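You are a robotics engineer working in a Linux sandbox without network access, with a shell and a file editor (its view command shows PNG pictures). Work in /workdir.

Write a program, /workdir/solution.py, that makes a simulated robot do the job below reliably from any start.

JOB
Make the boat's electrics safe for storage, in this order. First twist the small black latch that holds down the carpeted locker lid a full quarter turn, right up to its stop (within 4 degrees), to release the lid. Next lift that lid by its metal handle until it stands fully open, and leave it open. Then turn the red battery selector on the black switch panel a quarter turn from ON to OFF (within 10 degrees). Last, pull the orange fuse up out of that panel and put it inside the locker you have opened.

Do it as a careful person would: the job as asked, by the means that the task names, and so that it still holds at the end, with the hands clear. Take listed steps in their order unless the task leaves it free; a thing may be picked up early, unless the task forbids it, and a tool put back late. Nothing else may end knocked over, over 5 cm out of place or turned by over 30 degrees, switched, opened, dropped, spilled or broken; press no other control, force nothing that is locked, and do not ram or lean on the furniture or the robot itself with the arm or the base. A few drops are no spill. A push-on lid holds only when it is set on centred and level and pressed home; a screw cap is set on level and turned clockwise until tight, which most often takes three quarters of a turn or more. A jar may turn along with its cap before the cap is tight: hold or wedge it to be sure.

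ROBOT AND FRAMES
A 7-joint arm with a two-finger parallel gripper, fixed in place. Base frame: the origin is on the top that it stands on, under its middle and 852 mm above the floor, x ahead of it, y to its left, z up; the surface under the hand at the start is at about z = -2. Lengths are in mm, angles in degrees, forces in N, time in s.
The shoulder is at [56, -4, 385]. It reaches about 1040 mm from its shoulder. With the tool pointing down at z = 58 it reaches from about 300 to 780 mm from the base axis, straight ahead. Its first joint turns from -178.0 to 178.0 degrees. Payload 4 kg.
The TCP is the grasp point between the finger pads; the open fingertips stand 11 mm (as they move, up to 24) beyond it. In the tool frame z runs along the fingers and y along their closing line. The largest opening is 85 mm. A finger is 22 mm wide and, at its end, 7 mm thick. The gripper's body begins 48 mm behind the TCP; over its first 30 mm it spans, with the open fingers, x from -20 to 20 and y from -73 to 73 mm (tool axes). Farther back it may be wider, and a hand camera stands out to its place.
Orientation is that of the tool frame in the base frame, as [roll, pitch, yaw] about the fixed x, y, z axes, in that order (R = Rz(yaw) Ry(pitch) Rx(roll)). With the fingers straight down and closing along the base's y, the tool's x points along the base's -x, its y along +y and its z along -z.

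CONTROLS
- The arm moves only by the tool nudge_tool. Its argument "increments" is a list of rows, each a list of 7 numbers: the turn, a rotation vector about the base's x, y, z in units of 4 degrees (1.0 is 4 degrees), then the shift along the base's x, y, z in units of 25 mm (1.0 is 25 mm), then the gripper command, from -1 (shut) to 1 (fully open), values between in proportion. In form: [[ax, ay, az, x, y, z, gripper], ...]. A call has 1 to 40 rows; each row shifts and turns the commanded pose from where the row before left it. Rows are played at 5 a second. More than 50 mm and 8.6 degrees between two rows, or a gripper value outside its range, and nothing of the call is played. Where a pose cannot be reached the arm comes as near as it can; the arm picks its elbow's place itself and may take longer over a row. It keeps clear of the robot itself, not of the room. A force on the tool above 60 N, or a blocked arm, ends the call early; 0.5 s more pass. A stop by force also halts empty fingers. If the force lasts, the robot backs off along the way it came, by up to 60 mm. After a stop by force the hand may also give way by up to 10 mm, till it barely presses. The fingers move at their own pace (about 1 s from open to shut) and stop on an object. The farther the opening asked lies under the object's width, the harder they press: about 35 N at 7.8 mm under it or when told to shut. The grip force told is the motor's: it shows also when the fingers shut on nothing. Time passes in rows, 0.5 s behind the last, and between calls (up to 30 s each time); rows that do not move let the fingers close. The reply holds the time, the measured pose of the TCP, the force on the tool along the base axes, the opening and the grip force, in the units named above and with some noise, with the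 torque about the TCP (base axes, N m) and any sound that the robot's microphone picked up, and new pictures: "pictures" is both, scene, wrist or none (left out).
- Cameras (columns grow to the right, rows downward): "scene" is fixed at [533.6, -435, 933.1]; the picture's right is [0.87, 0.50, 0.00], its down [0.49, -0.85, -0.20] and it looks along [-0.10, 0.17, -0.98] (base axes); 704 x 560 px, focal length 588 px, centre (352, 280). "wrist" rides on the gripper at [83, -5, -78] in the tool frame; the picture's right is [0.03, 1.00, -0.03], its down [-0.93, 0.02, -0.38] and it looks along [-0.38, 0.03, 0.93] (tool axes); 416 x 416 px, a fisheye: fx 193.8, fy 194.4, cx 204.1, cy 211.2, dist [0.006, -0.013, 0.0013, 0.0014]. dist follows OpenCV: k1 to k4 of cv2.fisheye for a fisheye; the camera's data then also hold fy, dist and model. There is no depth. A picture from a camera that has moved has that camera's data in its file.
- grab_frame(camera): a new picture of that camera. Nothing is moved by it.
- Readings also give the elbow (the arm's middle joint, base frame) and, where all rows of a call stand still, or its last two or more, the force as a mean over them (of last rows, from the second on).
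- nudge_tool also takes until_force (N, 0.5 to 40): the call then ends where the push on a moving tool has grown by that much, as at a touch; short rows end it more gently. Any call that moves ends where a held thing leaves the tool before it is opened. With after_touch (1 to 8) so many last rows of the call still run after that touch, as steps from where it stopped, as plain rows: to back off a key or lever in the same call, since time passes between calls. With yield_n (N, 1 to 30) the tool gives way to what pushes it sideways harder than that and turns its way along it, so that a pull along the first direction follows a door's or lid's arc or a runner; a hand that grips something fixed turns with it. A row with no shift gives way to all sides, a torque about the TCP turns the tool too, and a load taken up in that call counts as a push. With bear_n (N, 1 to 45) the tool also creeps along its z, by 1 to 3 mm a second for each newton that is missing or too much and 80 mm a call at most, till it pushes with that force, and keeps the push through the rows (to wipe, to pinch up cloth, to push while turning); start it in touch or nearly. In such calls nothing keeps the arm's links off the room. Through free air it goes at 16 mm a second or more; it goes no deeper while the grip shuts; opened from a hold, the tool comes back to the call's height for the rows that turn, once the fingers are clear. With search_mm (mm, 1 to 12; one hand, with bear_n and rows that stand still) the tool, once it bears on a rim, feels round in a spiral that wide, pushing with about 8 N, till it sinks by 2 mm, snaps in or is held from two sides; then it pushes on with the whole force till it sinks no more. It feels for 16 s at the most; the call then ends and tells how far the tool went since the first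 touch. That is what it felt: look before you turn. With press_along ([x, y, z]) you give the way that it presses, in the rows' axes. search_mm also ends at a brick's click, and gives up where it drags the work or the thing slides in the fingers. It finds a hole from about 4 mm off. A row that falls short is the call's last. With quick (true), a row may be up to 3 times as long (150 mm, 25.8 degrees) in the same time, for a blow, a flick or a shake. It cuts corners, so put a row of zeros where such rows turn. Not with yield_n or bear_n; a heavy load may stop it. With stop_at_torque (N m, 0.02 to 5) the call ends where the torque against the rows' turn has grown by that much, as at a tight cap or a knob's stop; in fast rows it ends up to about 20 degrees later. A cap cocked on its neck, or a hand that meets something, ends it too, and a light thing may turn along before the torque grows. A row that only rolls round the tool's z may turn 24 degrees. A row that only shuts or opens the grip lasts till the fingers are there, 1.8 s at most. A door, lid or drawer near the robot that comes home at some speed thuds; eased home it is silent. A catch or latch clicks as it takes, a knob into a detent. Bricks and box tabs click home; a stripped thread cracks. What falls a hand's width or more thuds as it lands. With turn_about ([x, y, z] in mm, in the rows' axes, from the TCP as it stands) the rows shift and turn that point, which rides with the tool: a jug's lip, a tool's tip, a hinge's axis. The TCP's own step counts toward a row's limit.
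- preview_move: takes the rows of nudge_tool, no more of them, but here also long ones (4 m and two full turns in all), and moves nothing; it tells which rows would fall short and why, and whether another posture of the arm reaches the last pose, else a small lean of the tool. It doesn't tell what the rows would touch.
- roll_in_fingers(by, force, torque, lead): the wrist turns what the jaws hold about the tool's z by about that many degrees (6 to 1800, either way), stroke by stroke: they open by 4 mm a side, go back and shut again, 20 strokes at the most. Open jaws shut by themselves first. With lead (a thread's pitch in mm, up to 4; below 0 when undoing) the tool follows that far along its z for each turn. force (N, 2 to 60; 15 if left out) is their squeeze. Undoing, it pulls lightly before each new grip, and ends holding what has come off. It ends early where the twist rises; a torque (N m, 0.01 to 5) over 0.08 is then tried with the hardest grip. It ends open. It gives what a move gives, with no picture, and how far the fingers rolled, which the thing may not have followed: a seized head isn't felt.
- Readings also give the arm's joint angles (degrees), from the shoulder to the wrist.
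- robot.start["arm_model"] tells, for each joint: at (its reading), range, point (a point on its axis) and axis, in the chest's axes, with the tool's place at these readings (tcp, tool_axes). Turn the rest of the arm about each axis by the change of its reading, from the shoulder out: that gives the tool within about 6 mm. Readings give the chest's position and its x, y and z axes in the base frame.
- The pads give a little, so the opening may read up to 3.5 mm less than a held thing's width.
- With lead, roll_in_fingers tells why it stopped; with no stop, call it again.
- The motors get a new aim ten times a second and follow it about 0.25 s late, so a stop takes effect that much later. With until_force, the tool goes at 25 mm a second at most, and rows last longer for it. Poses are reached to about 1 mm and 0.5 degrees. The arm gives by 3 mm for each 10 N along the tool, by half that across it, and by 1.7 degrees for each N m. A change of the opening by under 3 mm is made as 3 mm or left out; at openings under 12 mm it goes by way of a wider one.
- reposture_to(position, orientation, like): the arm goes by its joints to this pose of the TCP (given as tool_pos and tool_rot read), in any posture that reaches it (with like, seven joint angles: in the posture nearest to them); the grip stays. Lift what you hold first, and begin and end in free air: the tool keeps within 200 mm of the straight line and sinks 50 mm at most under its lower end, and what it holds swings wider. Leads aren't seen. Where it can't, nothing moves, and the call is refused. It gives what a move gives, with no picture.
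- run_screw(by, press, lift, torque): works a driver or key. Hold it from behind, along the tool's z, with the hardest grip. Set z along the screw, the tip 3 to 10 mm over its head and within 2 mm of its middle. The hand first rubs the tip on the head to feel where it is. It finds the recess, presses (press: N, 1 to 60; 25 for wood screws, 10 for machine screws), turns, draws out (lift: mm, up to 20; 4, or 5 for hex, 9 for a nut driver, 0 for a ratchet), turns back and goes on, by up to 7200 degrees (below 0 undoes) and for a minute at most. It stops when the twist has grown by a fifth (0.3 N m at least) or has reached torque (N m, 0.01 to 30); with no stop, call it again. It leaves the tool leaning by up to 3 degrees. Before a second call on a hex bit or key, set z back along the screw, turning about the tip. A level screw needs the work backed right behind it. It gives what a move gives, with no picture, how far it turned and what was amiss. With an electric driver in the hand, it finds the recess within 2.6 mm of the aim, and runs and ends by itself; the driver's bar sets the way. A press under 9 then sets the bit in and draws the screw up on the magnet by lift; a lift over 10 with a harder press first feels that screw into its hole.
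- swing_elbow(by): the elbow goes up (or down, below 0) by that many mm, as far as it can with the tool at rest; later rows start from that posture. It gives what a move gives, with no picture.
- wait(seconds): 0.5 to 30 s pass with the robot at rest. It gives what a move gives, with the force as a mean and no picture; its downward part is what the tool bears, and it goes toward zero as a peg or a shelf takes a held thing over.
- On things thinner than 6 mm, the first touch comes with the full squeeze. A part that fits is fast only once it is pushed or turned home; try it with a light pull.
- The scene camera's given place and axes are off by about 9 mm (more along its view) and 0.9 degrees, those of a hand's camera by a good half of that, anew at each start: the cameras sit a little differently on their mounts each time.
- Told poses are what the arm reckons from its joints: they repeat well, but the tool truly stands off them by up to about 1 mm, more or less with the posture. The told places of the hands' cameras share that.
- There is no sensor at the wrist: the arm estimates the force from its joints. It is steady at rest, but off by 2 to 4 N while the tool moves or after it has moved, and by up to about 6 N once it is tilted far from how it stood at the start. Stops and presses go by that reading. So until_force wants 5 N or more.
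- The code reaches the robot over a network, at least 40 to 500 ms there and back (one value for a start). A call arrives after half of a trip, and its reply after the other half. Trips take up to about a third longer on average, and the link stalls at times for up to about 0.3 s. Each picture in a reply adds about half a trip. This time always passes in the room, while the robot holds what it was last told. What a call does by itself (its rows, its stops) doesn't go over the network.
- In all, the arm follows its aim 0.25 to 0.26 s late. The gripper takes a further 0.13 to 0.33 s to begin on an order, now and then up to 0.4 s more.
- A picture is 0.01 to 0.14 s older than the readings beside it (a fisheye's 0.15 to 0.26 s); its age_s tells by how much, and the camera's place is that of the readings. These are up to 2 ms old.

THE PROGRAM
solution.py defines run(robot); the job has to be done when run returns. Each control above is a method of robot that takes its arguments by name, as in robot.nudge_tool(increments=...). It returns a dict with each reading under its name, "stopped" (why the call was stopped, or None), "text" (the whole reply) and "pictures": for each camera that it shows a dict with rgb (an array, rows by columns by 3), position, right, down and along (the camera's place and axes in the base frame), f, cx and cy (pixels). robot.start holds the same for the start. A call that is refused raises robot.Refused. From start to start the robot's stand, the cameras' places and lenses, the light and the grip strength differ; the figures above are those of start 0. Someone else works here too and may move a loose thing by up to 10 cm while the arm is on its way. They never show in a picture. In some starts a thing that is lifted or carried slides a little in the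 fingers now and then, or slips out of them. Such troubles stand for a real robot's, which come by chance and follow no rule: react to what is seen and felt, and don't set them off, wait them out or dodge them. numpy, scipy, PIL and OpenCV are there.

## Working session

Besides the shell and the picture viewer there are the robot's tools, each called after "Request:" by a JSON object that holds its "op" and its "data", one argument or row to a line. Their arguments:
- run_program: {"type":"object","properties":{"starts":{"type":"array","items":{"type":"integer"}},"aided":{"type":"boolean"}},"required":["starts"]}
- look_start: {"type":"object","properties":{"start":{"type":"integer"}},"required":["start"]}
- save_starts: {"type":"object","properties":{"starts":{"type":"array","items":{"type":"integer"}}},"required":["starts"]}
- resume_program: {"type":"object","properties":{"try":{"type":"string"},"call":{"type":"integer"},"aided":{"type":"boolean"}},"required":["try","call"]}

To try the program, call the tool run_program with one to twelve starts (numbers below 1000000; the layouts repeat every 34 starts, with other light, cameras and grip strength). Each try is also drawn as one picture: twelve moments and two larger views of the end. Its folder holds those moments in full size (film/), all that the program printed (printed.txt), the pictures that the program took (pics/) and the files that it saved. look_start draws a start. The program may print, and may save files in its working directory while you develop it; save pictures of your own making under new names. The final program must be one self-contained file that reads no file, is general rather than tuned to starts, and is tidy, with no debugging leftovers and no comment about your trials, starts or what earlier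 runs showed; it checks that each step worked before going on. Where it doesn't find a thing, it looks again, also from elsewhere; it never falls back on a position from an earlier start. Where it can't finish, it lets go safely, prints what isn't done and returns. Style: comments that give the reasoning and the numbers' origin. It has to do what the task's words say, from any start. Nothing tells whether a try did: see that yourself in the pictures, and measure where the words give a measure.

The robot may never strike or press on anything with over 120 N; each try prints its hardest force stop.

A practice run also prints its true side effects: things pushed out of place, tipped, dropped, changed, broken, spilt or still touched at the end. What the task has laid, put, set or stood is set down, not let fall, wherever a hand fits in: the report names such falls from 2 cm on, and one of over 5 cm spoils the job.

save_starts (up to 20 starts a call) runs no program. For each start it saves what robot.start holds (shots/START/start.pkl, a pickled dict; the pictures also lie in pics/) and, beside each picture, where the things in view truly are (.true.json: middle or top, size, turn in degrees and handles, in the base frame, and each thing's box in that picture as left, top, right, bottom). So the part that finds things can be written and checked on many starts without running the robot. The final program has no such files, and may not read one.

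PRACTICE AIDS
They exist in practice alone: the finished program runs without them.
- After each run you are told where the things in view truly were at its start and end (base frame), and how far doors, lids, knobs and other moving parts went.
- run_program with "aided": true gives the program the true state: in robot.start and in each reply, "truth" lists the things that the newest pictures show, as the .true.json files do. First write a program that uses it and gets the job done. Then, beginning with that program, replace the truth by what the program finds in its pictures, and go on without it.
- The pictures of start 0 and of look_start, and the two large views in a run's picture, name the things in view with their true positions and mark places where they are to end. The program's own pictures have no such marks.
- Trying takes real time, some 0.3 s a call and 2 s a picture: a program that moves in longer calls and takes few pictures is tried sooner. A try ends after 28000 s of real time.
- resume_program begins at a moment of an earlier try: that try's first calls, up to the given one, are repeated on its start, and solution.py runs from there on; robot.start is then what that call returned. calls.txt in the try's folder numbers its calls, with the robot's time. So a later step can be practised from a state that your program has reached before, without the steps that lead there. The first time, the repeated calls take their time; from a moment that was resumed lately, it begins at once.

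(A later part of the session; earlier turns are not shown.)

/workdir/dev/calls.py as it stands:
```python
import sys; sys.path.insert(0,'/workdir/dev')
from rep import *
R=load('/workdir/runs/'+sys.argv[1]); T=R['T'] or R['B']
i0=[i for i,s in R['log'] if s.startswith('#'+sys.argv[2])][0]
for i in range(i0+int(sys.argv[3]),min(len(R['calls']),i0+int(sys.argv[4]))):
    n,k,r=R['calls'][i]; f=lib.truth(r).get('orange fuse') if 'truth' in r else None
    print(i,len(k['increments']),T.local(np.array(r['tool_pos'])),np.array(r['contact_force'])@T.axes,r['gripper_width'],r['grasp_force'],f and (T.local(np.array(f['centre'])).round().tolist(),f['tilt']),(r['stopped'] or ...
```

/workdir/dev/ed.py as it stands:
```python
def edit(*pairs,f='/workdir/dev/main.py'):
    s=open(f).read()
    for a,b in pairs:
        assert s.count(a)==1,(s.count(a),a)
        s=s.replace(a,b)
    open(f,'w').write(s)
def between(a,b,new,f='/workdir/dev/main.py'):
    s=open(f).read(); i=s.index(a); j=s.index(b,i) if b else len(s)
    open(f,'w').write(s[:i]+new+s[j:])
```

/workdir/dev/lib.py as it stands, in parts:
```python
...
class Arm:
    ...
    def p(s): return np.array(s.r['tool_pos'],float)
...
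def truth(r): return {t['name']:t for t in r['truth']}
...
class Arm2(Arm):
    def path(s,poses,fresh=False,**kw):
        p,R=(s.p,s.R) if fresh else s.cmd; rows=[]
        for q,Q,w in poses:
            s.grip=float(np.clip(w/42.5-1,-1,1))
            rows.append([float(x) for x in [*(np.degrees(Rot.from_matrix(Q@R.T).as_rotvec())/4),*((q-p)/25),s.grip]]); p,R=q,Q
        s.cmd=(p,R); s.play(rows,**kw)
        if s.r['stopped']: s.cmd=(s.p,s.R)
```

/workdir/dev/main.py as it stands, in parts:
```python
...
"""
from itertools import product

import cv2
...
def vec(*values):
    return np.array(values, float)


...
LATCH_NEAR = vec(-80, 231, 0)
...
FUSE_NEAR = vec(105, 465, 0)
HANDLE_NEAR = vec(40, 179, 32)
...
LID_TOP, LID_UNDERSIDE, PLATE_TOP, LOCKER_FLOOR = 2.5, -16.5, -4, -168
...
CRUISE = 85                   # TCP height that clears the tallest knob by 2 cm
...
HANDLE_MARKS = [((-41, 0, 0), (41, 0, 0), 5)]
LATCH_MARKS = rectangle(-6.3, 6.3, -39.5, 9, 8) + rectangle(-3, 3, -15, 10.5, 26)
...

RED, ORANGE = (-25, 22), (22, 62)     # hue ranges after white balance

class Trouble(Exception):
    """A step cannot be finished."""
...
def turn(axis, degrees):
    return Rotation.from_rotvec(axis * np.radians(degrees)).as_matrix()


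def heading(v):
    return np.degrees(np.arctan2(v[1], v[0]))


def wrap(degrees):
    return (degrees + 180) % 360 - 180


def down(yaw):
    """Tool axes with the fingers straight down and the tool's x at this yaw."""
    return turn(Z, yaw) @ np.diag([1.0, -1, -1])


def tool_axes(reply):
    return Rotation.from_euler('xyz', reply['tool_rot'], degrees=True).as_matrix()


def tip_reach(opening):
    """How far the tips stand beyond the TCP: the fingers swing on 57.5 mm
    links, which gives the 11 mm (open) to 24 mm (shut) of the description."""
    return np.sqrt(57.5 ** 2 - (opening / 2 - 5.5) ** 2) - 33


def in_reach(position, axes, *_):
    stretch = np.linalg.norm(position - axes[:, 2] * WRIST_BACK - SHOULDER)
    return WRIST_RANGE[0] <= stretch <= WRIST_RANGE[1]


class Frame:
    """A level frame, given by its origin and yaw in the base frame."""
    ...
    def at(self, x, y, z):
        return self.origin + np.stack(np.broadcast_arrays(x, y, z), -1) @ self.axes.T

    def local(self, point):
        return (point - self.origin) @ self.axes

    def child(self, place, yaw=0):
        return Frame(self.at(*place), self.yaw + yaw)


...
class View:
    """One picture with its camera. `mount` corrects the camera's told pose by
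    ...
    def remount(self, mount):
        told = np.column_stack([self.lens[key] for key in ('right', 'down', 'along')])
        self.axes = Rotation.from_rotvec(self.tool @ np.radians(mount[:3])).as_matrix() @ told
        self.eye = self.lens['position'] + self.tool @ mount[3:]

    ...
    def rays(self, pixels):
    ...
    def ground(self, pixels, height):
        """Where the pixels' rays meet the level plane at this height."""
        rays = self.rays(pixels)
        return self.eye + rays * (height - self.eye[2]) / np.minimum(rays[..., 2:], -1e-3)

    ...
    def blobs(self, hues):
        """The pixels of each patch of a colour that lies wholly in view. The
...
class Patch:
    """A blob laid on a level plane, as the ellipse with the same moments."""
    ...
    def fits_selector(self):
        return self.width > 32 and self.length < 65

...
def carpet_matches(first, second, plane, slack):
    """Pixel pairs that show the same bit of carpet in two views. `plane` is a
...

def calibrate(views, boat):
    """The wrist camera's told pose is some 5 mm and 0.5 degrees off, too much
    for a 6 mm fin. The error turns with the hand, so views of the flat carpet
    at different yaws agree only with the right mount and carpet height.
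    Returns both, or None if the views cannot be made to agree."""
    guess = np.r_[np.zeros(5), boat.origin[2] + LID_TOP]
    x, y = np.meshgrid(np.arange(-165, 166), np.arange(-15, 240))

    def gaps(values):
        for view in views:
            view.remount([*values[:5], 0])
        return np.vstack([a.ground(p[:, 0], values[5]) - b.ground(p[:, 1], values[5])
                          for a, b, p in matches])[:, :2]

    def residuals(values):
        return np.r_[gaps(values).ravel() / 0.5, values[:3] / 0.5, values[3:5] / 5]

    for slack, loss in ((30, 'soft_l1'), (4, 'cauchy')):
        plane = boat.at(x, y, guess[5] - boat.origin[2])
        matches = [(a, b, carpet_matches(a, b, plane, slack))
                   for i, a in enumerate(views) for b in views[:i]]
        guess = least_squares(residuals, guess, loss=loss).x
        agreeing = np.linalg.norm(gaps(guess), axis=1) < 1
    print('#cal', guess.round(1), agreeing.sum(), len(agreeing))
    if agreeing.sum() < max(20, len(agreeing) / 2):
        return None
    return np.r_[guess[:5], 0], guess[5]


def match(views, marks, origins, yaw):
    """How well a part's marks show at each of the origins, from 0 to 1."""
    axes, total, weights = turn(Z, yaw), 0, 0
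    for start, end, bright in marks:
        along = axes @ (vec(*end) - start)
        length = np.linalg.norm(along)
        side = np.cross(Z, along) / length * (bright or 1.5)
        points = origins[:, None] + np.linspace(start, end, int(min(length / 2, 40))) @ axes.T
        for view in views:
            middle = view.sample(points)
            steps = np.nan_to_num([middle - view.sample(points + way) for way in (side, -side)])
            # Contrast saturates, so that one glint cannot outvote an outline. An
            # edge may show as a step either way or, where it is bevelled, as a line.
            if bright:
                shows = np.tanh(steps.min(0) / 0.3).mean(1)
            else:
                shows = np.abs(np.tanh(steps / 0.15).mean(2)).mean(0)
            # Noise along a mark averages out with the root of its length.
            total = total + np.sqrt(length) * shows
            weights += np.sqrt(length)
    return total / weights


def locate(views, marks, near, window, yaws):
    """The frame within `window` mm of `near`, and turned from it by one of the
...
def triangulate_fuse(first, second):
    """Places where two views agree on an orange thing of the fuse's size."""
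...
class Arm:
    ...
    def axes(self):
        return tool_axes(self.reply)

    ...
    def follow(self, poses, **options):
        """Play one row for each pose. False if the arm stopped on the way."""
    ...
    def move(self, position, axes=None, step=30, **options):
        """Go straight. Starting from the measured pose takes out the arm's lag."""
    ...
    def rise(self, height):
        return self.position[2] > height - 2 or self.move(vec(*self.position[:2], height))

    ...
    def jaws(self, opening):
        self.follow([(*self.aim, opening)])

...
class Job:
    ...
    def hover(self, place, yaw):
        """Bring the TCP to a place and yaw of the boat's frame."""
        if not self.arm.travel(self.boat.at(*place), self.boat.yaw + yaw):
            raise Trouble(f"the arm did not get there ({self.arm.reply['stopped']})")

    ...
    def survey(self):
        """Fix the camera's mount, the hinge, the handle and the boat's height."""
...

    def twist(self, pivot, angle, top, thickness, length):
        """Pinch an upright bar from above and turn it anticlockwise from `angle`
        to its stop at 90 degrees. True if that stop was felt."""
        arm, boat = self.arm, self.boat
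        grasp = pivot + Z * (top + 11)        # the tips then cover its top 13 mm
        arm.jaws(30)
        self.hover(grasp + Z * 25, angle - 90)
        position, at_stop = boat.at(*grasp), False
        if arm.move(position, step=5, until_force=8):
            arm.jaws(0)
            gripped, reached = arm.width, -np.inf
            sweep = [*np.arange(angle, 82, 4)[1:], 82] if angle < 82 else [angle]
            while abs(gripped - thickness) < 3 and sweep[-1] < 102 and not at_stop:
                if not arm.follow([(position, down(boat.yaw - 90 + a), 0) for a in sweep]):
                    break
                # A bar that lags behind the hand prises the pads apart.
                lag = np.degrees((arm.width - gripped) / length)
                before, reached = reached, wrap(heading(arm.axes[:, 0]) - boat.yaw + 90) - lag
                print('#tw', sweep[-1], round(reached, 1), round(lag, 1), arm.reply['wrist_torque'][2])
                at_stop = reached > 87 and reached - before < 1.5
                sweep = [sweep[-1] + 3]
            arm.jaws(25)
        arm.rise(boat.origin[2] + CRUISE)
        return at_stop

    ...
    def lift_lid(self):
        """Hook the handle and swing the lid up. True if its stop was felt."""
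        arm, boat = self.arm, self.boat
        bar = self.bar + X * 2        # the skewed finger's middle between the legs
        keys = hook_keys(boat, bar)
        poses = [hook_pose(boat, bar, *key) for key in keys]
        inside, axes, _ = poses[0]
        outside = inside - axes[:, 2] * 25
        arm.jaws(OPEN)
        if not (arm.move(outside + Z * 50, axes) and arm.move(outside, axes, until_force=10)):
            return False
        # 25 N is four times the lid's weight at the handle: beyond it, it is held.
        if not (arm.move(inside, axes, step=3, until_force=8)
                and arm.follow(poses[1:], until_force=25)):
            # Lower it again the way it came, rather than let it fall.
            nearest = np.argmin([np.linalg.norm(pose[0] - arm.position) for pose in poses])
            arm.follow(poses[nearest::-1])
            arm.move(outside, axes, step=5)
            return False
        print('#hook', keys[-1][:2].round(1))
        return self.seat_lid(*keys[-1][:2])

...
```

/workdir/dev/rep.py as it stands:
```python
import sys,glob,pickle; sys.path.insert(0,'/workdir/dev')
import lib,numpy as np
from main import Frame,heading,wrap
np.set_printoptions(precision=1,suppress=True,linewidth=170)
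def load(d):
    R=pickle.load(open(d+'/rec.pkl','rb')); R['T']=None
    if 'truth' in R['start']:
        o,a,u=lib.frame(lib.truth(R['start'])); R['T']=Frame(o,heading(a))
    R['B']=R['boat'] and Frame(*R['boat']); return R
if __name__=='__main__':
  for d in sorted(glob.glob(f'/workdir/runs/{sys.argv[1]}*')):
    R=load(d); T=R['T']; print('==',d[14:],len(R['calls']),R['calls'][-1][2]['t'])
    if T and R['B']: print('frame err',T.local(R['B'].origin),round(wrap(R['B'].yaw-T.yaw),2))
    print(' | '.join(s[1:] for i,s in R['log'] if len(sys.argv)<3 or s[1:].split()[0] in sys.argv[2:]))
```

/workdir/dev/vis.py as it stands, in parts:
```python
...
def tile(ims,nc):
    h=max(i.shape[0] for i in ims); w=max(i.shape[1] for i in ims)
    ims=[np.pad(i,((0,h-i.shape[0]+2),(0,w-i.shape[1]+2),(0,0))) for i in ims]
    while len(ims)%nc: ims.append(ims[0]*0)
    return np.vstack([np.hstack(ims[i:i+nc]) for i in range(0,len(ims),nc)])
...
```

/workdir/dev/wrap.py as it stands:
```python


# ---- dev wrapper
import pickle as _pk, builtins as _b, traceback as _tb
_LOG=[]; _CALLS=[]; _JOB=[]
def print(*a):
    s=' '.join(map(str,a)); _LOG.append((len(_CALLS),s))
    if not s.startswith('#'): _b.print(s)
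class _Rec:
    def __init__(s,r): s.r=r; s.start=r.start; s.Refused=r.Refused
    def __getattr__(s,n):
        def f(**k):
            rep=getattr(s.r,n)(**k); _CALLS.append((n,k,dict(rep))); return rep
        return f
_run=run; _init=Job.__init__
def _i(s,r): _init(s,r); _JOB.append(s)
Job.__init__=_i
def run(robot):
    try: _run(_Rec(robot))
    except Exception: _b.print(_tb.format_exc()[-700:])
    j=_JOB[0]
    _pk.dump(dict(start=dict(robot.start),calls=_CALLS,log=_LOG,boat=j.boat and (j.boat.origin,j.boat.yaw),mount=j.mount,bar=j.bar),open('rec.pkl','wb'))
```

View /workdir/dev/a.png

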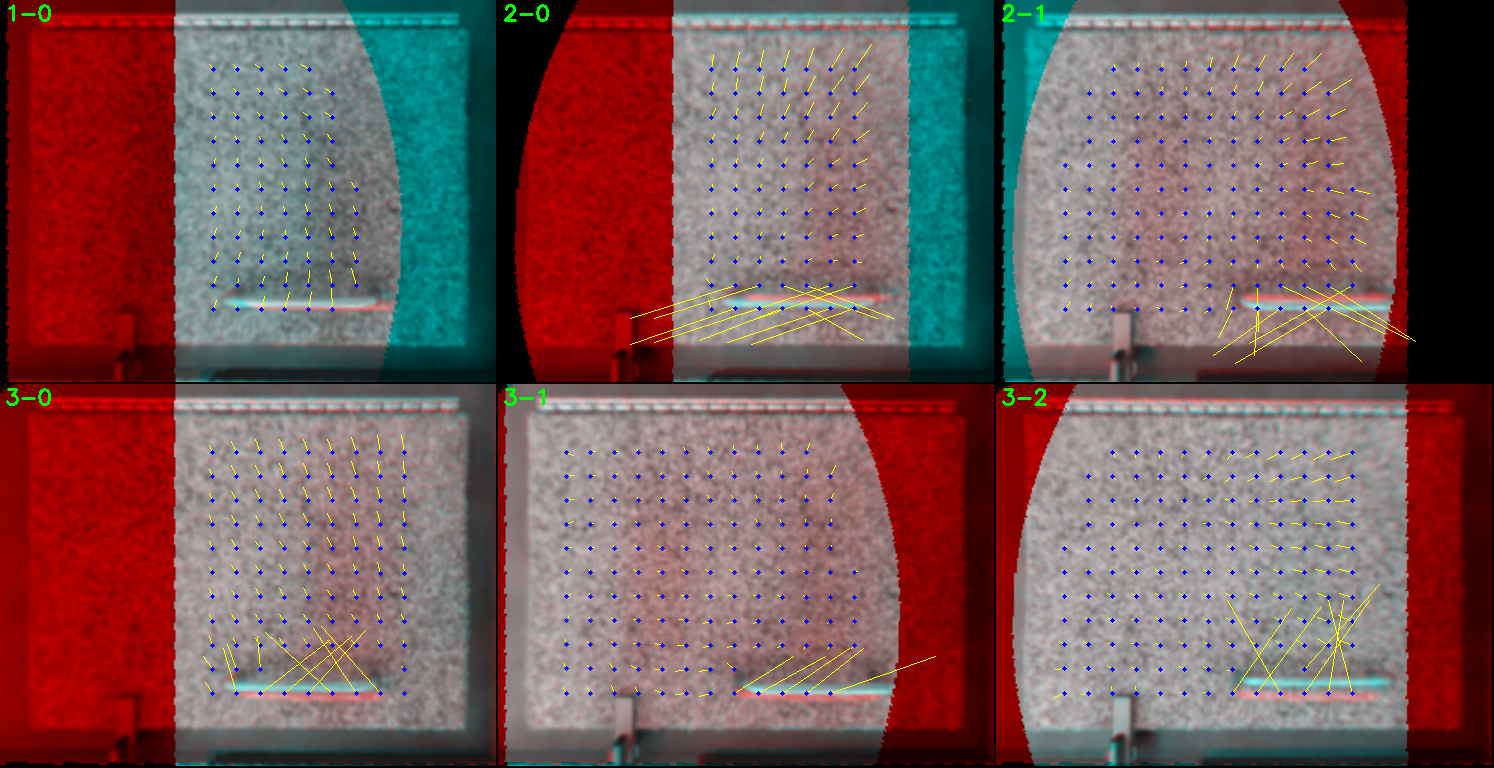

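```bash
cd /workdir; cat > dev/t22.py <<'E'
import sys,os; sys.path.insert(0,'/workdir/dev')
from rep import *
import main as M
from scipy.optimize import least_squares
np.set_printoptions(precision=2,suppress=True,linewidth=190)
for d in sorted(sum([glob.glob(f'/workdir/runs/{a}*') for a in sys.argv[1:]],[])):
    R=load(d); B=R['B']
    pics=[c[2] for i,c in enumerate(R['calls']) if c[2].get('pictures') and 'wrist' in c[2]['pictures']]
    n=9 if d.endswith('start4') else 5
    V=[M.View(r,'wrist',R['mount']) for r in pics[1:n]]
    L=V[0].lens; f0=V[0].focal.copy(); c0=V[0].centre.copy(); d0=np.array(L['dist'])
    x,y=np.meshgrid(np.arange(-165,166),np.arange(-15,200)); plane=B.at(x,y,M.LID_TOP); C=plane.mean((0,1))
    ms=[(a,b,M.carpet_matches(a,b,plane,10)) for i,a in enumerate(V) for b in V[:i]]
    print(d[14:],f0,c0,d0*1000,R['mount'], (L['position']-pics[1]['tool_pos'])@V[0].tool)
    def gr(w,px,v):
        nrm=B.axes@np.array([np.radians(v[10]),np.radians(v[11]),1]); r=w.rays(px); P=np.r_[C[:2],v[5]]
        return w.eye+r*(((P-w.eye)@nrm)/(r@nrm))[:,None]
    def gaps(v):
        for w in V:
            w.remount([*v[:5],0]); w.focal=f0*(1+v[6]/100)*[1,1+v[12]/100]; w.lens['dist']=d0+[v[7]/100,v[13]/100,0,0]; w.centre=c0+v[8:10]
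        return np.vstack([gr(a,p[:,0],v)-gr(b,p[:,1],v) for a,b,p in ms])[:,:2]
    for free in ([],[10,11],[6,7],[6,7,8,9,12,13],[6,7,8,9,10,11,12,13]):
        idx=[0,1,2,3,4,5]+free
        def full(u): v=np.zeros(14); v[idx]=u; return v
        s=least_squares(lambda u:np.r_[gaps(full(u)).ravel()/.5,u[:3]/.5,u[3:5]/5],np.r_[R['mount'][:5],plane[0,0,2],np.zeros(len(free))],loss='soft_l1')
        g=np.linalg.norm(gaps(full(s.x)),axis=1); print('   ',full(s.x),round(np.median(g),2),(g<1).sum(),len(g))
E
python dev/t22.py 020_start4 020_start6 020_start13
```

```text
020_start13 [181.  181.5] [210.7 204.6] [20.5 -9.2  5.1  2. ] [ 0.48 -0.52  0.1  -2.55  5.59  4.95] [ 82.57  -5.05 -76.04]
    [ 0.51 -0.55  0.09 -2.42  5.69  3.03  0.    0.    0.    0.    0.    0.    0.    0.  ] 0.28 347 347
    [ 0.57 -0.49  0.06 -2.64  5.88  3.04  0.    0.    0.    0.   -0.62  0.01  0.    0.  ] 0.26 347 347
    [ 0.53 -0.48  0.09 -2.51  5.75  2.63  0.12  0.13  0.    0.    0.    0.    0.    0.  ] 0.27 347 347
    [ 0.9  -0.32  0.2  -2.14  5.43  4.03 -0.4   0.42 -1.42 -1.46  0.    0.   -0.23 -0.33] 0.28 347 347
    [ 1.02 -0.6   0.2  -2.76  5.62  3.22 -0.22  0.76 -1.7   0.14 -0.73 -0.16 -0.24 -0.61] 0.21 347 347
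020_start4 [184.4 184.9] [205.9 205.4] [28.6 -6.7 -3.1  1.5] [-0.6   0.42 -0.89  0.43 -3.24 -8.57] [ 80.12   5.28 -81.11]
    [-0.58  0.33 -0.82  0.9  -3.34 -1.74  0.    0.    0.    0.    0.    0.    0.    0.  ] 0.8 1269 2067
    [-0.56  0.37 -0.82  0.73 -3.24 -1.68  0.    0.    0.    0.   -0.45  0.42  0.    0.  ] 0.79 1282 2067
    [-0.44  0.35 -0.77 -0.39 -2.83  0.71 -1.63  0.8   0.    0.    0.    0.    0.    0.  ] 0.81 1300 2067
    [ 2.03  1.41 -0.13  0.58 -4.44  3.21 -2.16  0.15 -8.85 -5.91  0.    0.   -0.74  1.27] 0.76 1518 2067
    [ 2.11  1.19 -0.12  0.51 -4.47  3.07 -2.09  0.13 -9.21 -5.2  -0.35 -0.16 -0.79  1.2 ] 0.77 1510 2067
020_start6 [193.1 193.7] [216.4 211.6] [-16.9 -12.5   2.4   1.7] [ 0.42 -0.34  0.28 -1.69  2.95 -2.91] [ 78.06  -3.92 -76.15]
    [ 0.41 -0.24  0.31 -2.02  2.95 -0.79  0.    0.    0.    0.    0.    0.    0.    0.  ] 0.27 304 304
    [ 0.47 -0.26  0.29 -1.99  3.13 -0.71  0.    0.    0.    0.   -0.29  0.47  0.    0.  ] 0.29 304 304
    [ 0.38 -0.14  0.27 -0.7   3.05 -3.61  1.79 -0.61  0.    0.    0.    0.    0.    0.  ] 0.22 304 304
    [-0.22 -0.14  0.06 -0.35  3.16 -2.53  1.58 -1.39  2.29 -0.56  0.    0.    0.22  0.31] 0.16 304 304
    [-0.14  0.08  0.07 -0.15  3.25 -2.36  1.53 -1.24  2.13 -1.52  0.03  0.55  0.17  0.13] 0.14 304 304
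```

```bash
cd /workdir; cat > dev/t24.py <<'E'
import sys,os; sys.path.insert(0,'/workdir/dev')
from rep import *
import main as M
from scipy.optimize import least_squares
np.set_printoptions(precision=2,suppress=True,linewidth=190)
for d in sorted(sum([glob.glob(f'/workdir/runs/{a}*') for a in sys.argv[1:]],[])):
    R=load(d); B=R['B']
    pics=[c[2] for i,c in enumerate(R['calls']) if c[2].get('pictures') and 'wrist' in c[2]['pictures']]
    n=9 if d.endswith('start4') else 5
    V=[M.View(r,'wrist',R['mount']) for r in pics[1:n]]
    x,y=np.meshgrid(np.arange(-165,166),np.arange(-15,200)); plane=B.at(x,y,M.LID_TOP); z=plane[0,0,2]
    ms=[(a,b,M.carpet_matches(a,b,plane,10)) for i,a in enumerate(V) for b in V[:i]]
    print(d[14:],R['mount'])
    def gaps(v):
        v=v.reshape(-1,6)
        for w,u in zip(V,v[1:]): w.remount(v[0]+u)
        return np.vstack([a.ground(p[:,0],z)-b.ground(p[:,1],z) for a,b,p in ms])[:,:2]
    sg=np.r_[[.5]*3,[5]*3,np.tile([.2]*3+[1]*3,len(V))]
    s=least_squares(lambda u:np.r_[gaps(u).ravel()/.3,u/sg],np.r_[R['mount'],np.zeros(6*len(V))])
    g=np.linalg.norm(gaps(s.x),axis=1); print(s.x.reshape(-1,6),round(np.median(g),2),(g<1).sum(),len(g))
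    print(np.array([(r['pictures']['wrist']['position']-r['tool_pos'])@M.tool_axes(r) for r in pics[1:n]]))
E
python dev/t24.py 020_start4 020_start6 020_start13; python dev/rep.py 020_start4 tw; python dev/calls.py 020_start4 latch 0 12 | cut -c1-150
```

```text
020_start13 [ 0.48 -0.52  0.1  -2.55  5.59  4.95]
[[ 0.55 -0.71  0.07 -2.13  5.8   5.9 ]
 [ 0.08 -0.14  0.06 -0.14 -0.49  0.25]
 [ 0.24 -0.1  -0.05  0.15  0.24 -0.23]
 [-0.12  0.31 -0.03 -0.41  0.07 -0.31]
 [-0.11 -0.19  0.03  0.32  0.42  0.53]] 0.11 347 347
[[ 82.57  -5.05 -76.04]
 [ 82.74  -5.13 -76.14]
 [ 82.84  -5.09 -76.08]
 [ 82.31  -5.43 -76.5 ]]
020_start4 [-0.6   0.42 -0.89  0.43 -3.24 -8.57]
[[-0.08 -0.35 -0.29  2.42 -1.47 -0.85]
 [ 0.09 -0.1   0.06 -1.1  -0.5   0.52]
 [ 0.22  0.08  0.06  2.18 -0.54 -0.57]
 [-0.18  0.06 -0.18 -0.75 -0.63 -1.44]
 [-0.15 -0.05  0.05  0.07  0.71  0.35]
 [ 0.08 -0.05  0.06 -1.92 -0.07  0.92]
 [ 0.26  0.01  0.07  1.98 -0.04 -0.17]
 [-0.24  0.08 -0.18 -0.31 -0.5  -0.81]
 [-0.09 -0.08 -0.01 -0.07  1.51  1.17]] 0.12 2067 2067
[[ 80.12   5.28 -81.11]
 [ 80.08   4.85 -80.71]
 [ 79.92   5.19 -81.01]
 [ 79.93   5.02 -80.96]
 [ 80.29   4.86 -80.78]
 [ 80.15   5.01 -80.72]
 [ 80.23   5.03 -80.63]
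 [ 79.96   4.94 -80.93]]
020_start6 [ 0.42 -0.34  0.28 -1.69  2.95 -2.91]
[[ 0.37 -0.    0.14 -3.49  2.58 -0.24]
 [ 0.25 -0.12  0.06 -0.31  0.01  0.41]
 [ 0.37  0.02 -0.03  0.72  0.36 -0.66]
 [-0.41  0.21 -0.02  0.25 -0.43 -0.42]
 [-0.14 -0.11  0.01 -0.8   0.15  0.66]] 0.14 304 304
[[ 78.06  -3.92 -76.15]
 [ 78.06  -3.94 -76.26]
 [ 78.08  -3.67 -76.25]
 [ 78.45  -3.82 -76.47]]
== 020_start4 129 236.6
tw 82 81.4 0.0 -0.37 | tw 85 84.3 0.0 -0.3 | tw 88 87.2 0.0 -0.21 | tw 91 90.4 0.0 -0.32 | tw 94 90.6 1.8 -0.7 | tw 82 82.0 0.0 -0.1 | tw 85 85.0 0.0 0.03 | tw 88 87.9 0.0 -0.17 | tw 91 90.3 0.0 -0.13 | tw 94 90.1 1.8 -1.13
41 1 [-79.1 299.2  70.2] [1.5 0.  0.1] 31.0 0.2 None 
42 2 [-80.9 233.9  69.8] [ 0.1  1.  -1.1] 31.0 0.2 None 
43 1 [-78.2 233.7  63.1] [ 0.1 -1.4 -0.3] 31.0 0.1 None 
44 6 [-79.8 234.3  35.7] [ 0.8 -1.4  1.5] 31.0 0.0 None 
45 1 [-78.1 234.8  35.9] [ 3.1 -1.4  1.2] 6.1 34.9 None 
46 20 [-80.3 231.1  36.4] [ 1.2 -3.6  0.7] 6.1 34.2 None 
47 1 [-80.2 230.9  36.4] [ 0.8 -5.4  1.1] 6.1 34.7 None 
48 1 [-80.3 230.7  36.4] [ 1.8 -4.6  1.1] 6.1 34.5 None 
49 1 [-80.3 230.6  36.4] [ 1.1 -4.7  1. ] 6.1 34.3 None 
50 1 [-80.3 230.5  36.5] [ 0.9 -4.8 -0.1] 6.8 34.8 None 
51 1 [-80.4 230.6  36.4] [0.6 1.  0.3] 25.2 0.0 None 
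52 2 [-79.9 234.1  85.1] [ 0.  -0.1 -1. ] 25.2 0.0 None 
```

```bash
cd /workdir; ls runs/020_start4 runs/020_start4/pics | head -30; cat dev/lib.py | head -40
```

```text
runs/020_start4:
calls.txt
film
film.png
pics
printed.txt
rec.pkl
solution.py

runs/020_start4/pics:
000_scene.json
000_scene.png
000_wrist.json
000_wrist.png
003_wrist.json
003_wrist.png
007_wrist.json
007_wrist.png
011_wrist.json
011_wrist.png
015_wrist.json
015_wrist.png
020_wrist.json
020_wrist.png
024_wrist.json
024_wrist.png
027_wrist.json
027_wrist.png
032_wrist.json
032_wrist.png
import numpy as np, pickle, cv2
from scipy.spatial.transform import Rotation as Rot
UP=np.array([0,0,1.])
def unit(v): v=np.asarray(v,float); return v/np.linalg.norm(v)
def turn(axis,deg): return Rot.from_rotvec(unit(axis)*np.radians(deg)).as_matrix()
def down(x):
    x=unit(x); return np.column_stack([x,np.cross(-UP,x),-UP])
class Arm:
    def __init__(s,robot):
        s.robot=robot; s.r=robot.start; s.grip=min(1,s.r['gripper_width']/42.5-1); s.shots=[]
        if s.r['grasp_force']>5: s.grip=-1
    @property
    def p(s): return np.array(s.r['tool_pos'],float)
    @property
    def R(s): return Rot.from_euler('xyz',s.r['tool_rot'],degrees=True).as_matrix()
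    def rows(s,poses):
        p,R=s.p,s.R; out=[]
        for q,Q in poses:
            out.append([*(np.degrees(Rot.from_matrix(Q@R.T).as_rotvec())/4),*((q-p)/25),s.grip]); p,R=q,Q
        return [[float(x) for x in r] for r in out]
    def play(s,rows,**kw):
        for i in range(0,len(rows),40):
            s.r=s.robot.nudge_tool(increments=rows[i:i+40],**kw)
            if s.r['stopped']: print('STOP',s.r['stopped'][:50]); break
        return s.r
    def line(s,q,Q=None,step=30,dstep=7):
        p,R=s.p,s.R; Q=R if Q is None else Q
        w=Rot.from_matrix(Q@R.T).as_rotvec()
        n=int(max(1,np.ceil(np.linalg.norm(q-p)/step),np.ceil(np.degrees(np.linalg.norm(w))/dstep)))
        return [(p+(q-p)*k/n,Rot.from_rotvec(w*k/n).as_matrix()@R) for k in range(1,n+1)]
    def move(s,q,Q=None,step=30,dstep=7,**kw):
        return s.play(s.rows(s.line(q,Q,step,dstep)),**kw)
    def jaws(s,w):
        s.grip=float(np.clip(w/42.5-1,-1,1)); return s.play([[0,0,0,0,0,0,s.grip]])
    def look(s,cam='wrist',tag=''):
        s.r=s.robot.nudge_tool(increments=[[0,0,0,0,0,0,s.grip]],pictures=cam)
        d=dict(s.r); d['tag']=tag; s.shots.append(d); pickle.dump(s.shots,open('shots.pkl','wb'))
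        return s.r
    def say(s,tag):
        r=s.r; print(tag,r['t'],r['tool_pos'],r['tool_rot'],'F',r['contact_force'],'T',r['wrist_torque'],'w',r['gripper_width'],r['grasp_force'],'J',r['joint angles'],r['stopped'])
```

```bash
cd /workdir; cat > dev/t25.py <<'E'
import sys,os; sys.path.insert(0,'/workdir/dev')
os.environ['OMP_NUM_THREADS']='1'
from rep import *
import main as M
from main import *
from multiprocessing import Pool
np.set_printoptions(precision=1,suppress=True,linewidth=190,sign=' ',floatmode='fixed')
TR={4:(342,581,137,514,6,426),6:(601,-259,505,-65,400,51),8:(320,633,124,542,5,440),10:(614,-347,531,-148,433,-25),11:(671,244,471,324,314,339),13:(588,-309,505,-110,408,14),14:(650,271,447,343,290,354),15:(578,-363,507,-159,417,-30),16:(646,-260,542,-70,433,42),17:(408,585,200,528,65,447),18:(320,621,121,536,-1,438),19:(647,277,441,339,284,342)}
R0=load('/workdir/runs/013_start2'); t=lib.truth(R0['start'])
for c in R0['calls'][:15]: t.update(lib.truth(c[2]))
P=np.array([R0['T'].local(np.array(t[n]['centre']))[:2] for n in ('deck locker lid','battery switch','orange fuse')])
def cal2(views,boat,sr,st):
    guess=np.r_[np.zeros(5),boat.origin[2]+LID_TOP,np.zeros(6*len(views))]
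    x,y=np.meshgrid(np.arange(-165,166),np.arange(-15,215))
    def gaps(v):
        for w,u in zip(views,v[6:].reshape(-1,6)): w.remount(np.r_[v[:5],0]+u)
        h=np.mean([w.eye[2] for w in views])-v[5]
        return np.vstack([a.ground(p[:,0],v[5])-b.ground(p[:,1],v[5]) for a,b,p in ms])[:,:2]*190/h
    sg=np.r_[[.5]*3,5,5,1e3,np.tile([sr]*3+[st]*3,len(views))]
    for slack,loss in ((30,'soft_l1'),(4,'soft_l1')):
        plane=boat.at(x,y,guess[5]-boat.origin[2])
        ms=[(a,b,carpet_matches(a,b,plane,slack)) for i,a in enumerate(views) for b in views[:i]]
        guess=least_squares(lambda v:np.r_[gaps(v).ravel()/.5,v/sg],guess,loss=loss).x
    g=np.linalg.norm(gaps(guess),axis=1)
    return np.r_[guess[:5],0],guess[5]
def one(d):
    R=load(d); B=R['B']; T=R['T']
    if not any(s.startswith('#fuse') for i,s in R['log']): return None
    if T is None:
        Q=np.reshape(TR[int(d.split('start')[1])],(3,2)); a=(P-P.mean(0))@[1,1j]; b=(Q-Q.mean(0))@[1,1j]; yaw=np.degrees(np.angle((b*a.conj()).sum()))
        T=Frame(np.r_[Q.mean(0),B.origin[2]],yaw).child(-np.r_[P.mean(0),0])
    pics=[(i,c[2]) for i,c in enumerate(R['calls']) if c[2].get('pictures') and 'wrist' in c[2]['pictures']]
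    def before(tag,n,m):
        k=[i for i,s in R['log'] if s.startswith(tag)][0]; return [View(r,'wrist',m) for i,r in pics if i<k][-n:]
    out=[]; M.print=lambda *a:None
    for f in (calibrate,lambda v,b:cal2(v,b,.1,.7),lambda v,b:cal2(v,b,.2,.5),lambda v,b:cal2(v,b,.05,.25)):
        V=before('#lid',4,np.zeros(6)); m,h=f(V,B.child(Z*R['mount'][5]))
        near=Frame(np.r_[B.origin[:2],h-LID_TOP],B.yaw)
        hd,_=locate(V,HANDLE_MARKS,near.child(HANDLE_NEAR),6,[0])
        m[5]=h-LID_TOP-B.origin[2]
        la,s=locate(before('#latch',2,m),LATCH_MARKS,B.child(LATCH_NEAR),6,[-3,0,3])
        v=before('#sel',1,m)[0]; se=[p.centre for p in (Patch(v,b,B.origin[2]+22) for b in v.blobs(RED)) if p.fits_selector()][0]
        fu=min(map(T.local,triangulate_fuse(*before('#fuse',2,m))),key=lambda p:np.linalg.norm(p-FUSE_NEAR))
        out.append(np.r_[T.local(hd.origin)[:2],T.local(la.origin)[:2],T.local(se)[:2],fu[:2],s*10,m[5]])
    return d[14:],np.array(out)
if __name__=='__main__':
    ds=[d for a in ('012','013','020') for d in sorted(glob.glob(f'/workdir/runs/{a}*'))]
    res=[r for r in Pool(4).map(one,ds) if r]
    A=np.array([r[1] for r in res]); med=np.median(A[:,0],0); med[-2:]=0; print(P,med)
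    for (d,_),a in zip(res,A): print(d.ljust(12),a[0]-med,a[1]-med)
    print(A.std(0)*10); print(np.abs(A-np.median(A,0)).max(0)); print(A.mean(0))
E
time python dev/t25.py
```

```text
[[   0.5  110.1]
 [  84.7  309.5]
 [ 104.6  465.1]] [ 39.4 180.7 -80.8 231.4  85.0 308.9 104.9 465.0   0.0   0.0]
012_start5   [ 1.3 -1.6  0.0  0.1  0.7 -0.6  0.1 -0.1  5.1  4.1] [ 0.3 -1.6  0.0 -1.7  0.7 -0.6  0.2 -0.1  4.9  5.3]
013_start1   [-0.4 -0.3 -1.1 -0.1 -0.4 -0.5  0.5 -0.4  6.0  1.3] [-0.1 -0.0  0.4 -0.1 -0.4 -0.4  0.4 -0.5  5.7  1.3]
013_start12  [ 1.6 -0.2  1.8 -0.6  1.7 -0.4  1.3 -0.3  6.0  4.9] [ 1.3  0.0  1.8 -0.6  1.7 -0.1  1.0 -0.3  5.9  5.1]
013_start2   [-0.0  0.7 -0.6  1.2  0.9  0.7 -0.1 -0.1  5.6  1.6] [-0.0  0.5 -0.5  1.0  0.8  0.9 -0.2 -0.2  5.6  1.8]
013_start20  [-0.5  0.2  0.3 -0.2 -0.2  0.6  0.1  0.2  5.7 -5.7] [-0.5  0.2  0.3 -0.2 -0.1  0.7  0.0  0.3  5.7 -5.6]
013_start3   [ 0.8  0.0  0.6  0.4  0.2 -0.3  0.1  0.1  5.9  7.5] [ 0.3  0.5  0.6  0.4  0.4 -0.3  0.0  0.4  5.8  7.3]
013_start7   [-1.1 -0.1 -0.7  0.7 -0.6  0.2  0.0 -0.1  5.9  8.5] [-1.1  0.1 -0.7  0.7 -0.5  0.2 -0.0 -0.1  5.9  8.5]
020_start10  [ 1.4 -0.2  0.6 -0.9  0.9 -0.3  1.2 -0.1  6.1 -0.7] [ 1.6 -0.2  0.6 -0.9  0.8 -0.4  1.2 -0.2  6.1 -0.9]
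020_start11  [ 1.8  0.8  2.0  0.4  0.9  1.3 -0.5  1.3  5.8 -4.7] [-0.5  0.5  1.7  0.4  0.5  1.3 -0.9  1.0  5.7 -4.1]
020_start13  [-0.7  0.0 -0.5  0.0 -0.4  0.0 -0.6  0.0  6.2  4.9] [-0.9  0.0 -0.5 -0.2 -0.3 -0.1 -0.6 -0.0  6.1  5.1]
020_start14  [ 1.0  0.7  1.1  0.6  0.2  0.3 -0.5  0.4  6.0  3.6] [ 1.0  0.7  1.1  0.4  0.2  0.6 -0.6  0.6  6.0  3.7]
020_start15  [ 0.0  0.0 -0.8 -0.6 -0.1  0.2 -0.3  0.4  5.7  2.3] [-0.3  0.3 -1.1 -0.6 -0.1  0.3 -0.4  0.4  5.6  2.3]
020_start16  [-0.6  0.3 -0.2  0.1 -0.4 -0.5 -0.4 -0.1  6.5  4.9] [-0.6  0.3 -0.4  0.6 -0.4 -0.3 -0.6 -0.1  6.2  4.7]
020_start17  [ 1.4 -0.2 -0.0 -0.0  0.3 -0.0  0.1  0.0  5.9  1.3] [ 0.6  0.1 -0.0 -0.8  0.2 -0.1 -0.0 -0.2  6.1  1.1]
020_start18  [-0.2 -0.4  0.4 -1.6 -0.2  0.2  0.3  0.4  5.8  3.7] [-0.2 -0.1 -0.4 -0.4 -0.4  0.2  0.1  0.4  5.8  3.7]
020_start19  [-0.2  0.2  0.1  0.2 -0.0  0.7 -0.3  0.7  6.2  1.6] [-0.5  0.5  0.1  0.2 -0.1  0.9 -0.4  0.7  6.1  1.5]
020_start4   [ 0.5  1.0  1.0  3.1  2.0  4.5 -0.4  4.0  5.1 -8.6] [ 1.2  1.3  1.3  1.8  2.3  3.2  0.8  3.1  5.6 -9.0]
020_start6   [-1.3 -0.7 -1.1 -1.6  0.0 -0.8  0.2 -0.7  5.9 -2.9] [ 0.4 -0.2 -0.8 -0.8 -0.1 -0.5 -0.2 -0.5  6.2 -3.3]
020_start8   [ 0.3 -0.5 -0.1 -0.7 -0.5 -0.6 -0.4 -0.7  6.2 -1.1] [-1.5 -0.5 -0.3 -0.7 -0.5 -0.7 -0.4 -0.8  6.1 -1.2]
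[[  9.1   5.9   8.7  10.1   7.1  11.3   5.2   9.9   3.3  43.5]
 [  8.3   5.6   8.2   7.9   7.4   8.7   5.5   8.1   3.0  44.3]
 [  9.1   6.4   8.2   8.2   7.8   8.8   5.4   8.5   3.0  45.4]
 [  7.4   5.9   7.4   6.9   7.6   8.7   5.4   8.3   3.1  44.2]]
[[  1.8   1.6   2.0   3.1   2.0   4.5   1.3   4.0   0.8  10.3]
 [  1.8   1.8   1.8   2.0   2.3   3.3   1.2   3.2   1.0  10.8]
 [  2.0   2.0   1.7   1.7   2.5   3.2   1.3   3.4   1.0  11.3]
 [  1.4   1.6   1.6   1.6   2.4   3.3   1.2   3.2   1.0  10.5]]
[[ 39.7 180.7 -80.7 231.5  85.2 309.1 104.9 465.3   5.9   1.4]
 [ 39.4 180.8 -80.6 231.4  85.2 309.1 104.9 465.3   5.8   1.4]
 [ 39.3 181.0 -80.7 231.2  85.2 309.2 104.8 465.2   5.8   1.5]
 [ 39.6 180.7 -80.5 231.4  85.2 309.1 104.9 465.3   5.8   1.4]]
real	1m15.994s
user	2m25.246s
sys	0m1.735s
```

```bash
cd /workdir; cp dev/main.py dev/main_020.py; python - <<'E'
import sys; sys.path.insert(0,'dev')
from ed import *
between("def calibrate(views, boat):","def match(views",'''def calibrate(views, boat):
    """The wrist camera's told pose is some 5 mm and 0.5 degrees off, too much
    for a 6 mm fin. The error turns with the hand, so views of the flat carpet
    at different yaws agree only with the right mount and carpet height.
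    Returns both, or None if the views cannot be made to agree."""
    # Unknown: the mount but for its z, the height, and the far smaller error
    # of the arm's own pose in each view. `spread` is how large each may be.
    guess = np.r_[np.zeros(5), boat.origin[2] + LID_TOP, np.zeros(6 * len(views))]
    spread = np.r_[[0.5] * 3, 5, 5, np.inf, ([0.05] * 3 + [0.25] * 3) * len(views)]
    x, y = np.meshgrid(np.arange(-165, 166), np.arange(-15, 215))

    def gaps(values):
        """In pixels, roughly: in mm, a nearer carpet would always fit better."""
        for view, own in zip(views, values[6:].reshape(-1, 6)):
            view.remount(np.r_[values[:5], 0] + own)
        distance = np.mean([view.eye[2] for view in views]) - values[5]
        return np.vstack([a.ground(p[:, 0], values[5]) - b.ground(p[:, 1], values[5])
                          for a, b, p in matches])[:, :2] * views[0].focal / distance

    for slack in (30, 4):
        plane = boat.at(x, y, guess[5] - boat.origin[2])
        matches = [(a, b, carpet_matches(a, b, plane, slack))
                   for i, a in enumerate(views) for b in views[:i]]
        guess = least_squares(lambda values: np.r_[gaps(values).ravel() / 0.5, values / spread],
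                              guess, loss='soft_l1', max_nfev=100).x
    agreeing = np.linalg.norm(gaps(guess), axis=1) < 1
    print('#cal', guess[:6].round(1), agreeing.sum(), len(agreeing))
    if agreeing.sum() < max(20, len(agreeing) / 2):
        return None
    return np.r_[guess[:5], 0], guess[5]


''')
between("    def twist(self","    # Lid\n",'''    def twist(self, pivot, angle, pinch):
        """Pinch a knob's bar from above and turn it anticlockwise from `angle`
        to its stop at 90 degrees. True if that stop was felt."""
        arm, boat = self.arm, self.boat

        def pose(turned):
            out = turn(Z, turned) @ vec(0, -pinch.radius, pinch.tips + tip_reach(pinch.thickness))
            return boat.at(*pivot + out), down(boat.yaw + turned - 90)

        arm.jaws(30)
        self.hover(boat.local(pose(angle)[0]) + Z * 30, angle - 90)
        reached, at_stop = angle, False
        if arm.move(*pose(angle), step=5, until_force=8):
            arm.jaws(0)
            gripped = arm.width
            while (abs(gripped - pinch.thickness) < 3 and not at_stop
                   and angle - reached < pinch.play and reached < 100):
                # Long strokes at first, then 3 degrees at a time to feel for the stop.
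                stroke = np.clip(82 - reached, 3, 21)
                sweep = np.linspace(angle, angle + stroke, int(stroke / 4) + 2)[1:]
                if not arm.follow([(*pose(turned), 0) for turned in sweep]):
                    break
                before, angle = reached, sweep[-1]
                reached = (wrap(heading(arm.axes[:, 0]) - boat.yaw + 90)
                           - skew_in_pads(gripped, arm.width))
                print('#tw', round(angle), round(reached, 1), arm.width, arm.reply['wrist_torque'][2], round(np.linalg.norm(arm.reply['contact_force'])), round(arm.reply['grasp_force']))
                at_stop = reached > 87 and reached - before < 1.5
            arm.jaws(arm.width + 15)
        arm.rise(boat.origin[2] + CRUISE)
        return at_stop

    def quarter_turn(self, name, see, tolerance, pinches):
        """Look, turn, and look again, until stop and picture both say it's done."""
        at_stop = False
        for lift in (0, 0, 20, 10, 35, 0, 20, 10):    # other heights move the glare
            found = see(lift)
            if found is None:
                continue
            if at_stop and abs(found[1] - 90) < tolerance:
                return
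            if not pinches:
                break
            at_stop = self.twist(*found, pinches.pop(0))
        raise Trouble(f'the {name} was not seen and felt to reach its stop')

    # The job allows 4 and 10 degrees, less the pictures' error of 1 to 2.

    def release_latch(self):
        """A latch too stiff for the pads on its short fin is led round by its tongue."""
        self.quarter_turn('latch', self.see_latch, 3, [LATCH_FIN, LATCH_TONGUE] * 2)

    def switch_off(self):
        self.quarter_turn('selector', self.see_selector, 8, [SELECTOR_BAR] * 3)

''')
edit(("from itertools import product\n","from collections import namedtuple\nfrom itertools import product\n"),
("RED, ORANGE = (-25, 22)","""# Where a knob is pinched: how far out from its pivot, the height of the tips,
# its thickness there, and by how many degrees it can lag and stay in the pads.
Pinch = namedtuple('Pinch', 'radius tips thickness play')
LATCH_FIN = Pinch(0, 13, 6, 14)
LATCH_TONGUE = Pinch(28, LID_TOP + 1, 12.5, 20)
SELECTOR_BAR = Pinch(0, 26, 11, 40)

RED, ORANGE = (-25, 22)"""),
("def in_reach(",'''def skew_in_pads(thickness, opening):
    """A bar that lags behind the turning hand lies askew, from corner to corner
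    of the 22 mm wide pads, and prises them apart: the opening tells its angle."""
    return np.degrees(np.arctan2(opening, 22) - np.arcsin(thickness / np.hypot(opening, 22)))


def in_reach('''),
("""        # 25 N is four times the lid's weight at the handle: beyond it, it is held.
""","""        # A lid takes 36 N at the most: beyond that, something is holding it.
"""),("until_force=25","until_force=40"))
E
sed 's/\[LATCH_FIN, LATCH_TONGUE\] \* 2/[LATCH_TONGUE] * 2/' dev/main.py > solution.py; cat >> solution.py <<'E'
def run(robot):
    j=Job(robot); j.survey(); j.release_latch()
E
cat dev/wrap.py >> solution.py
```

```text
(no output)
```

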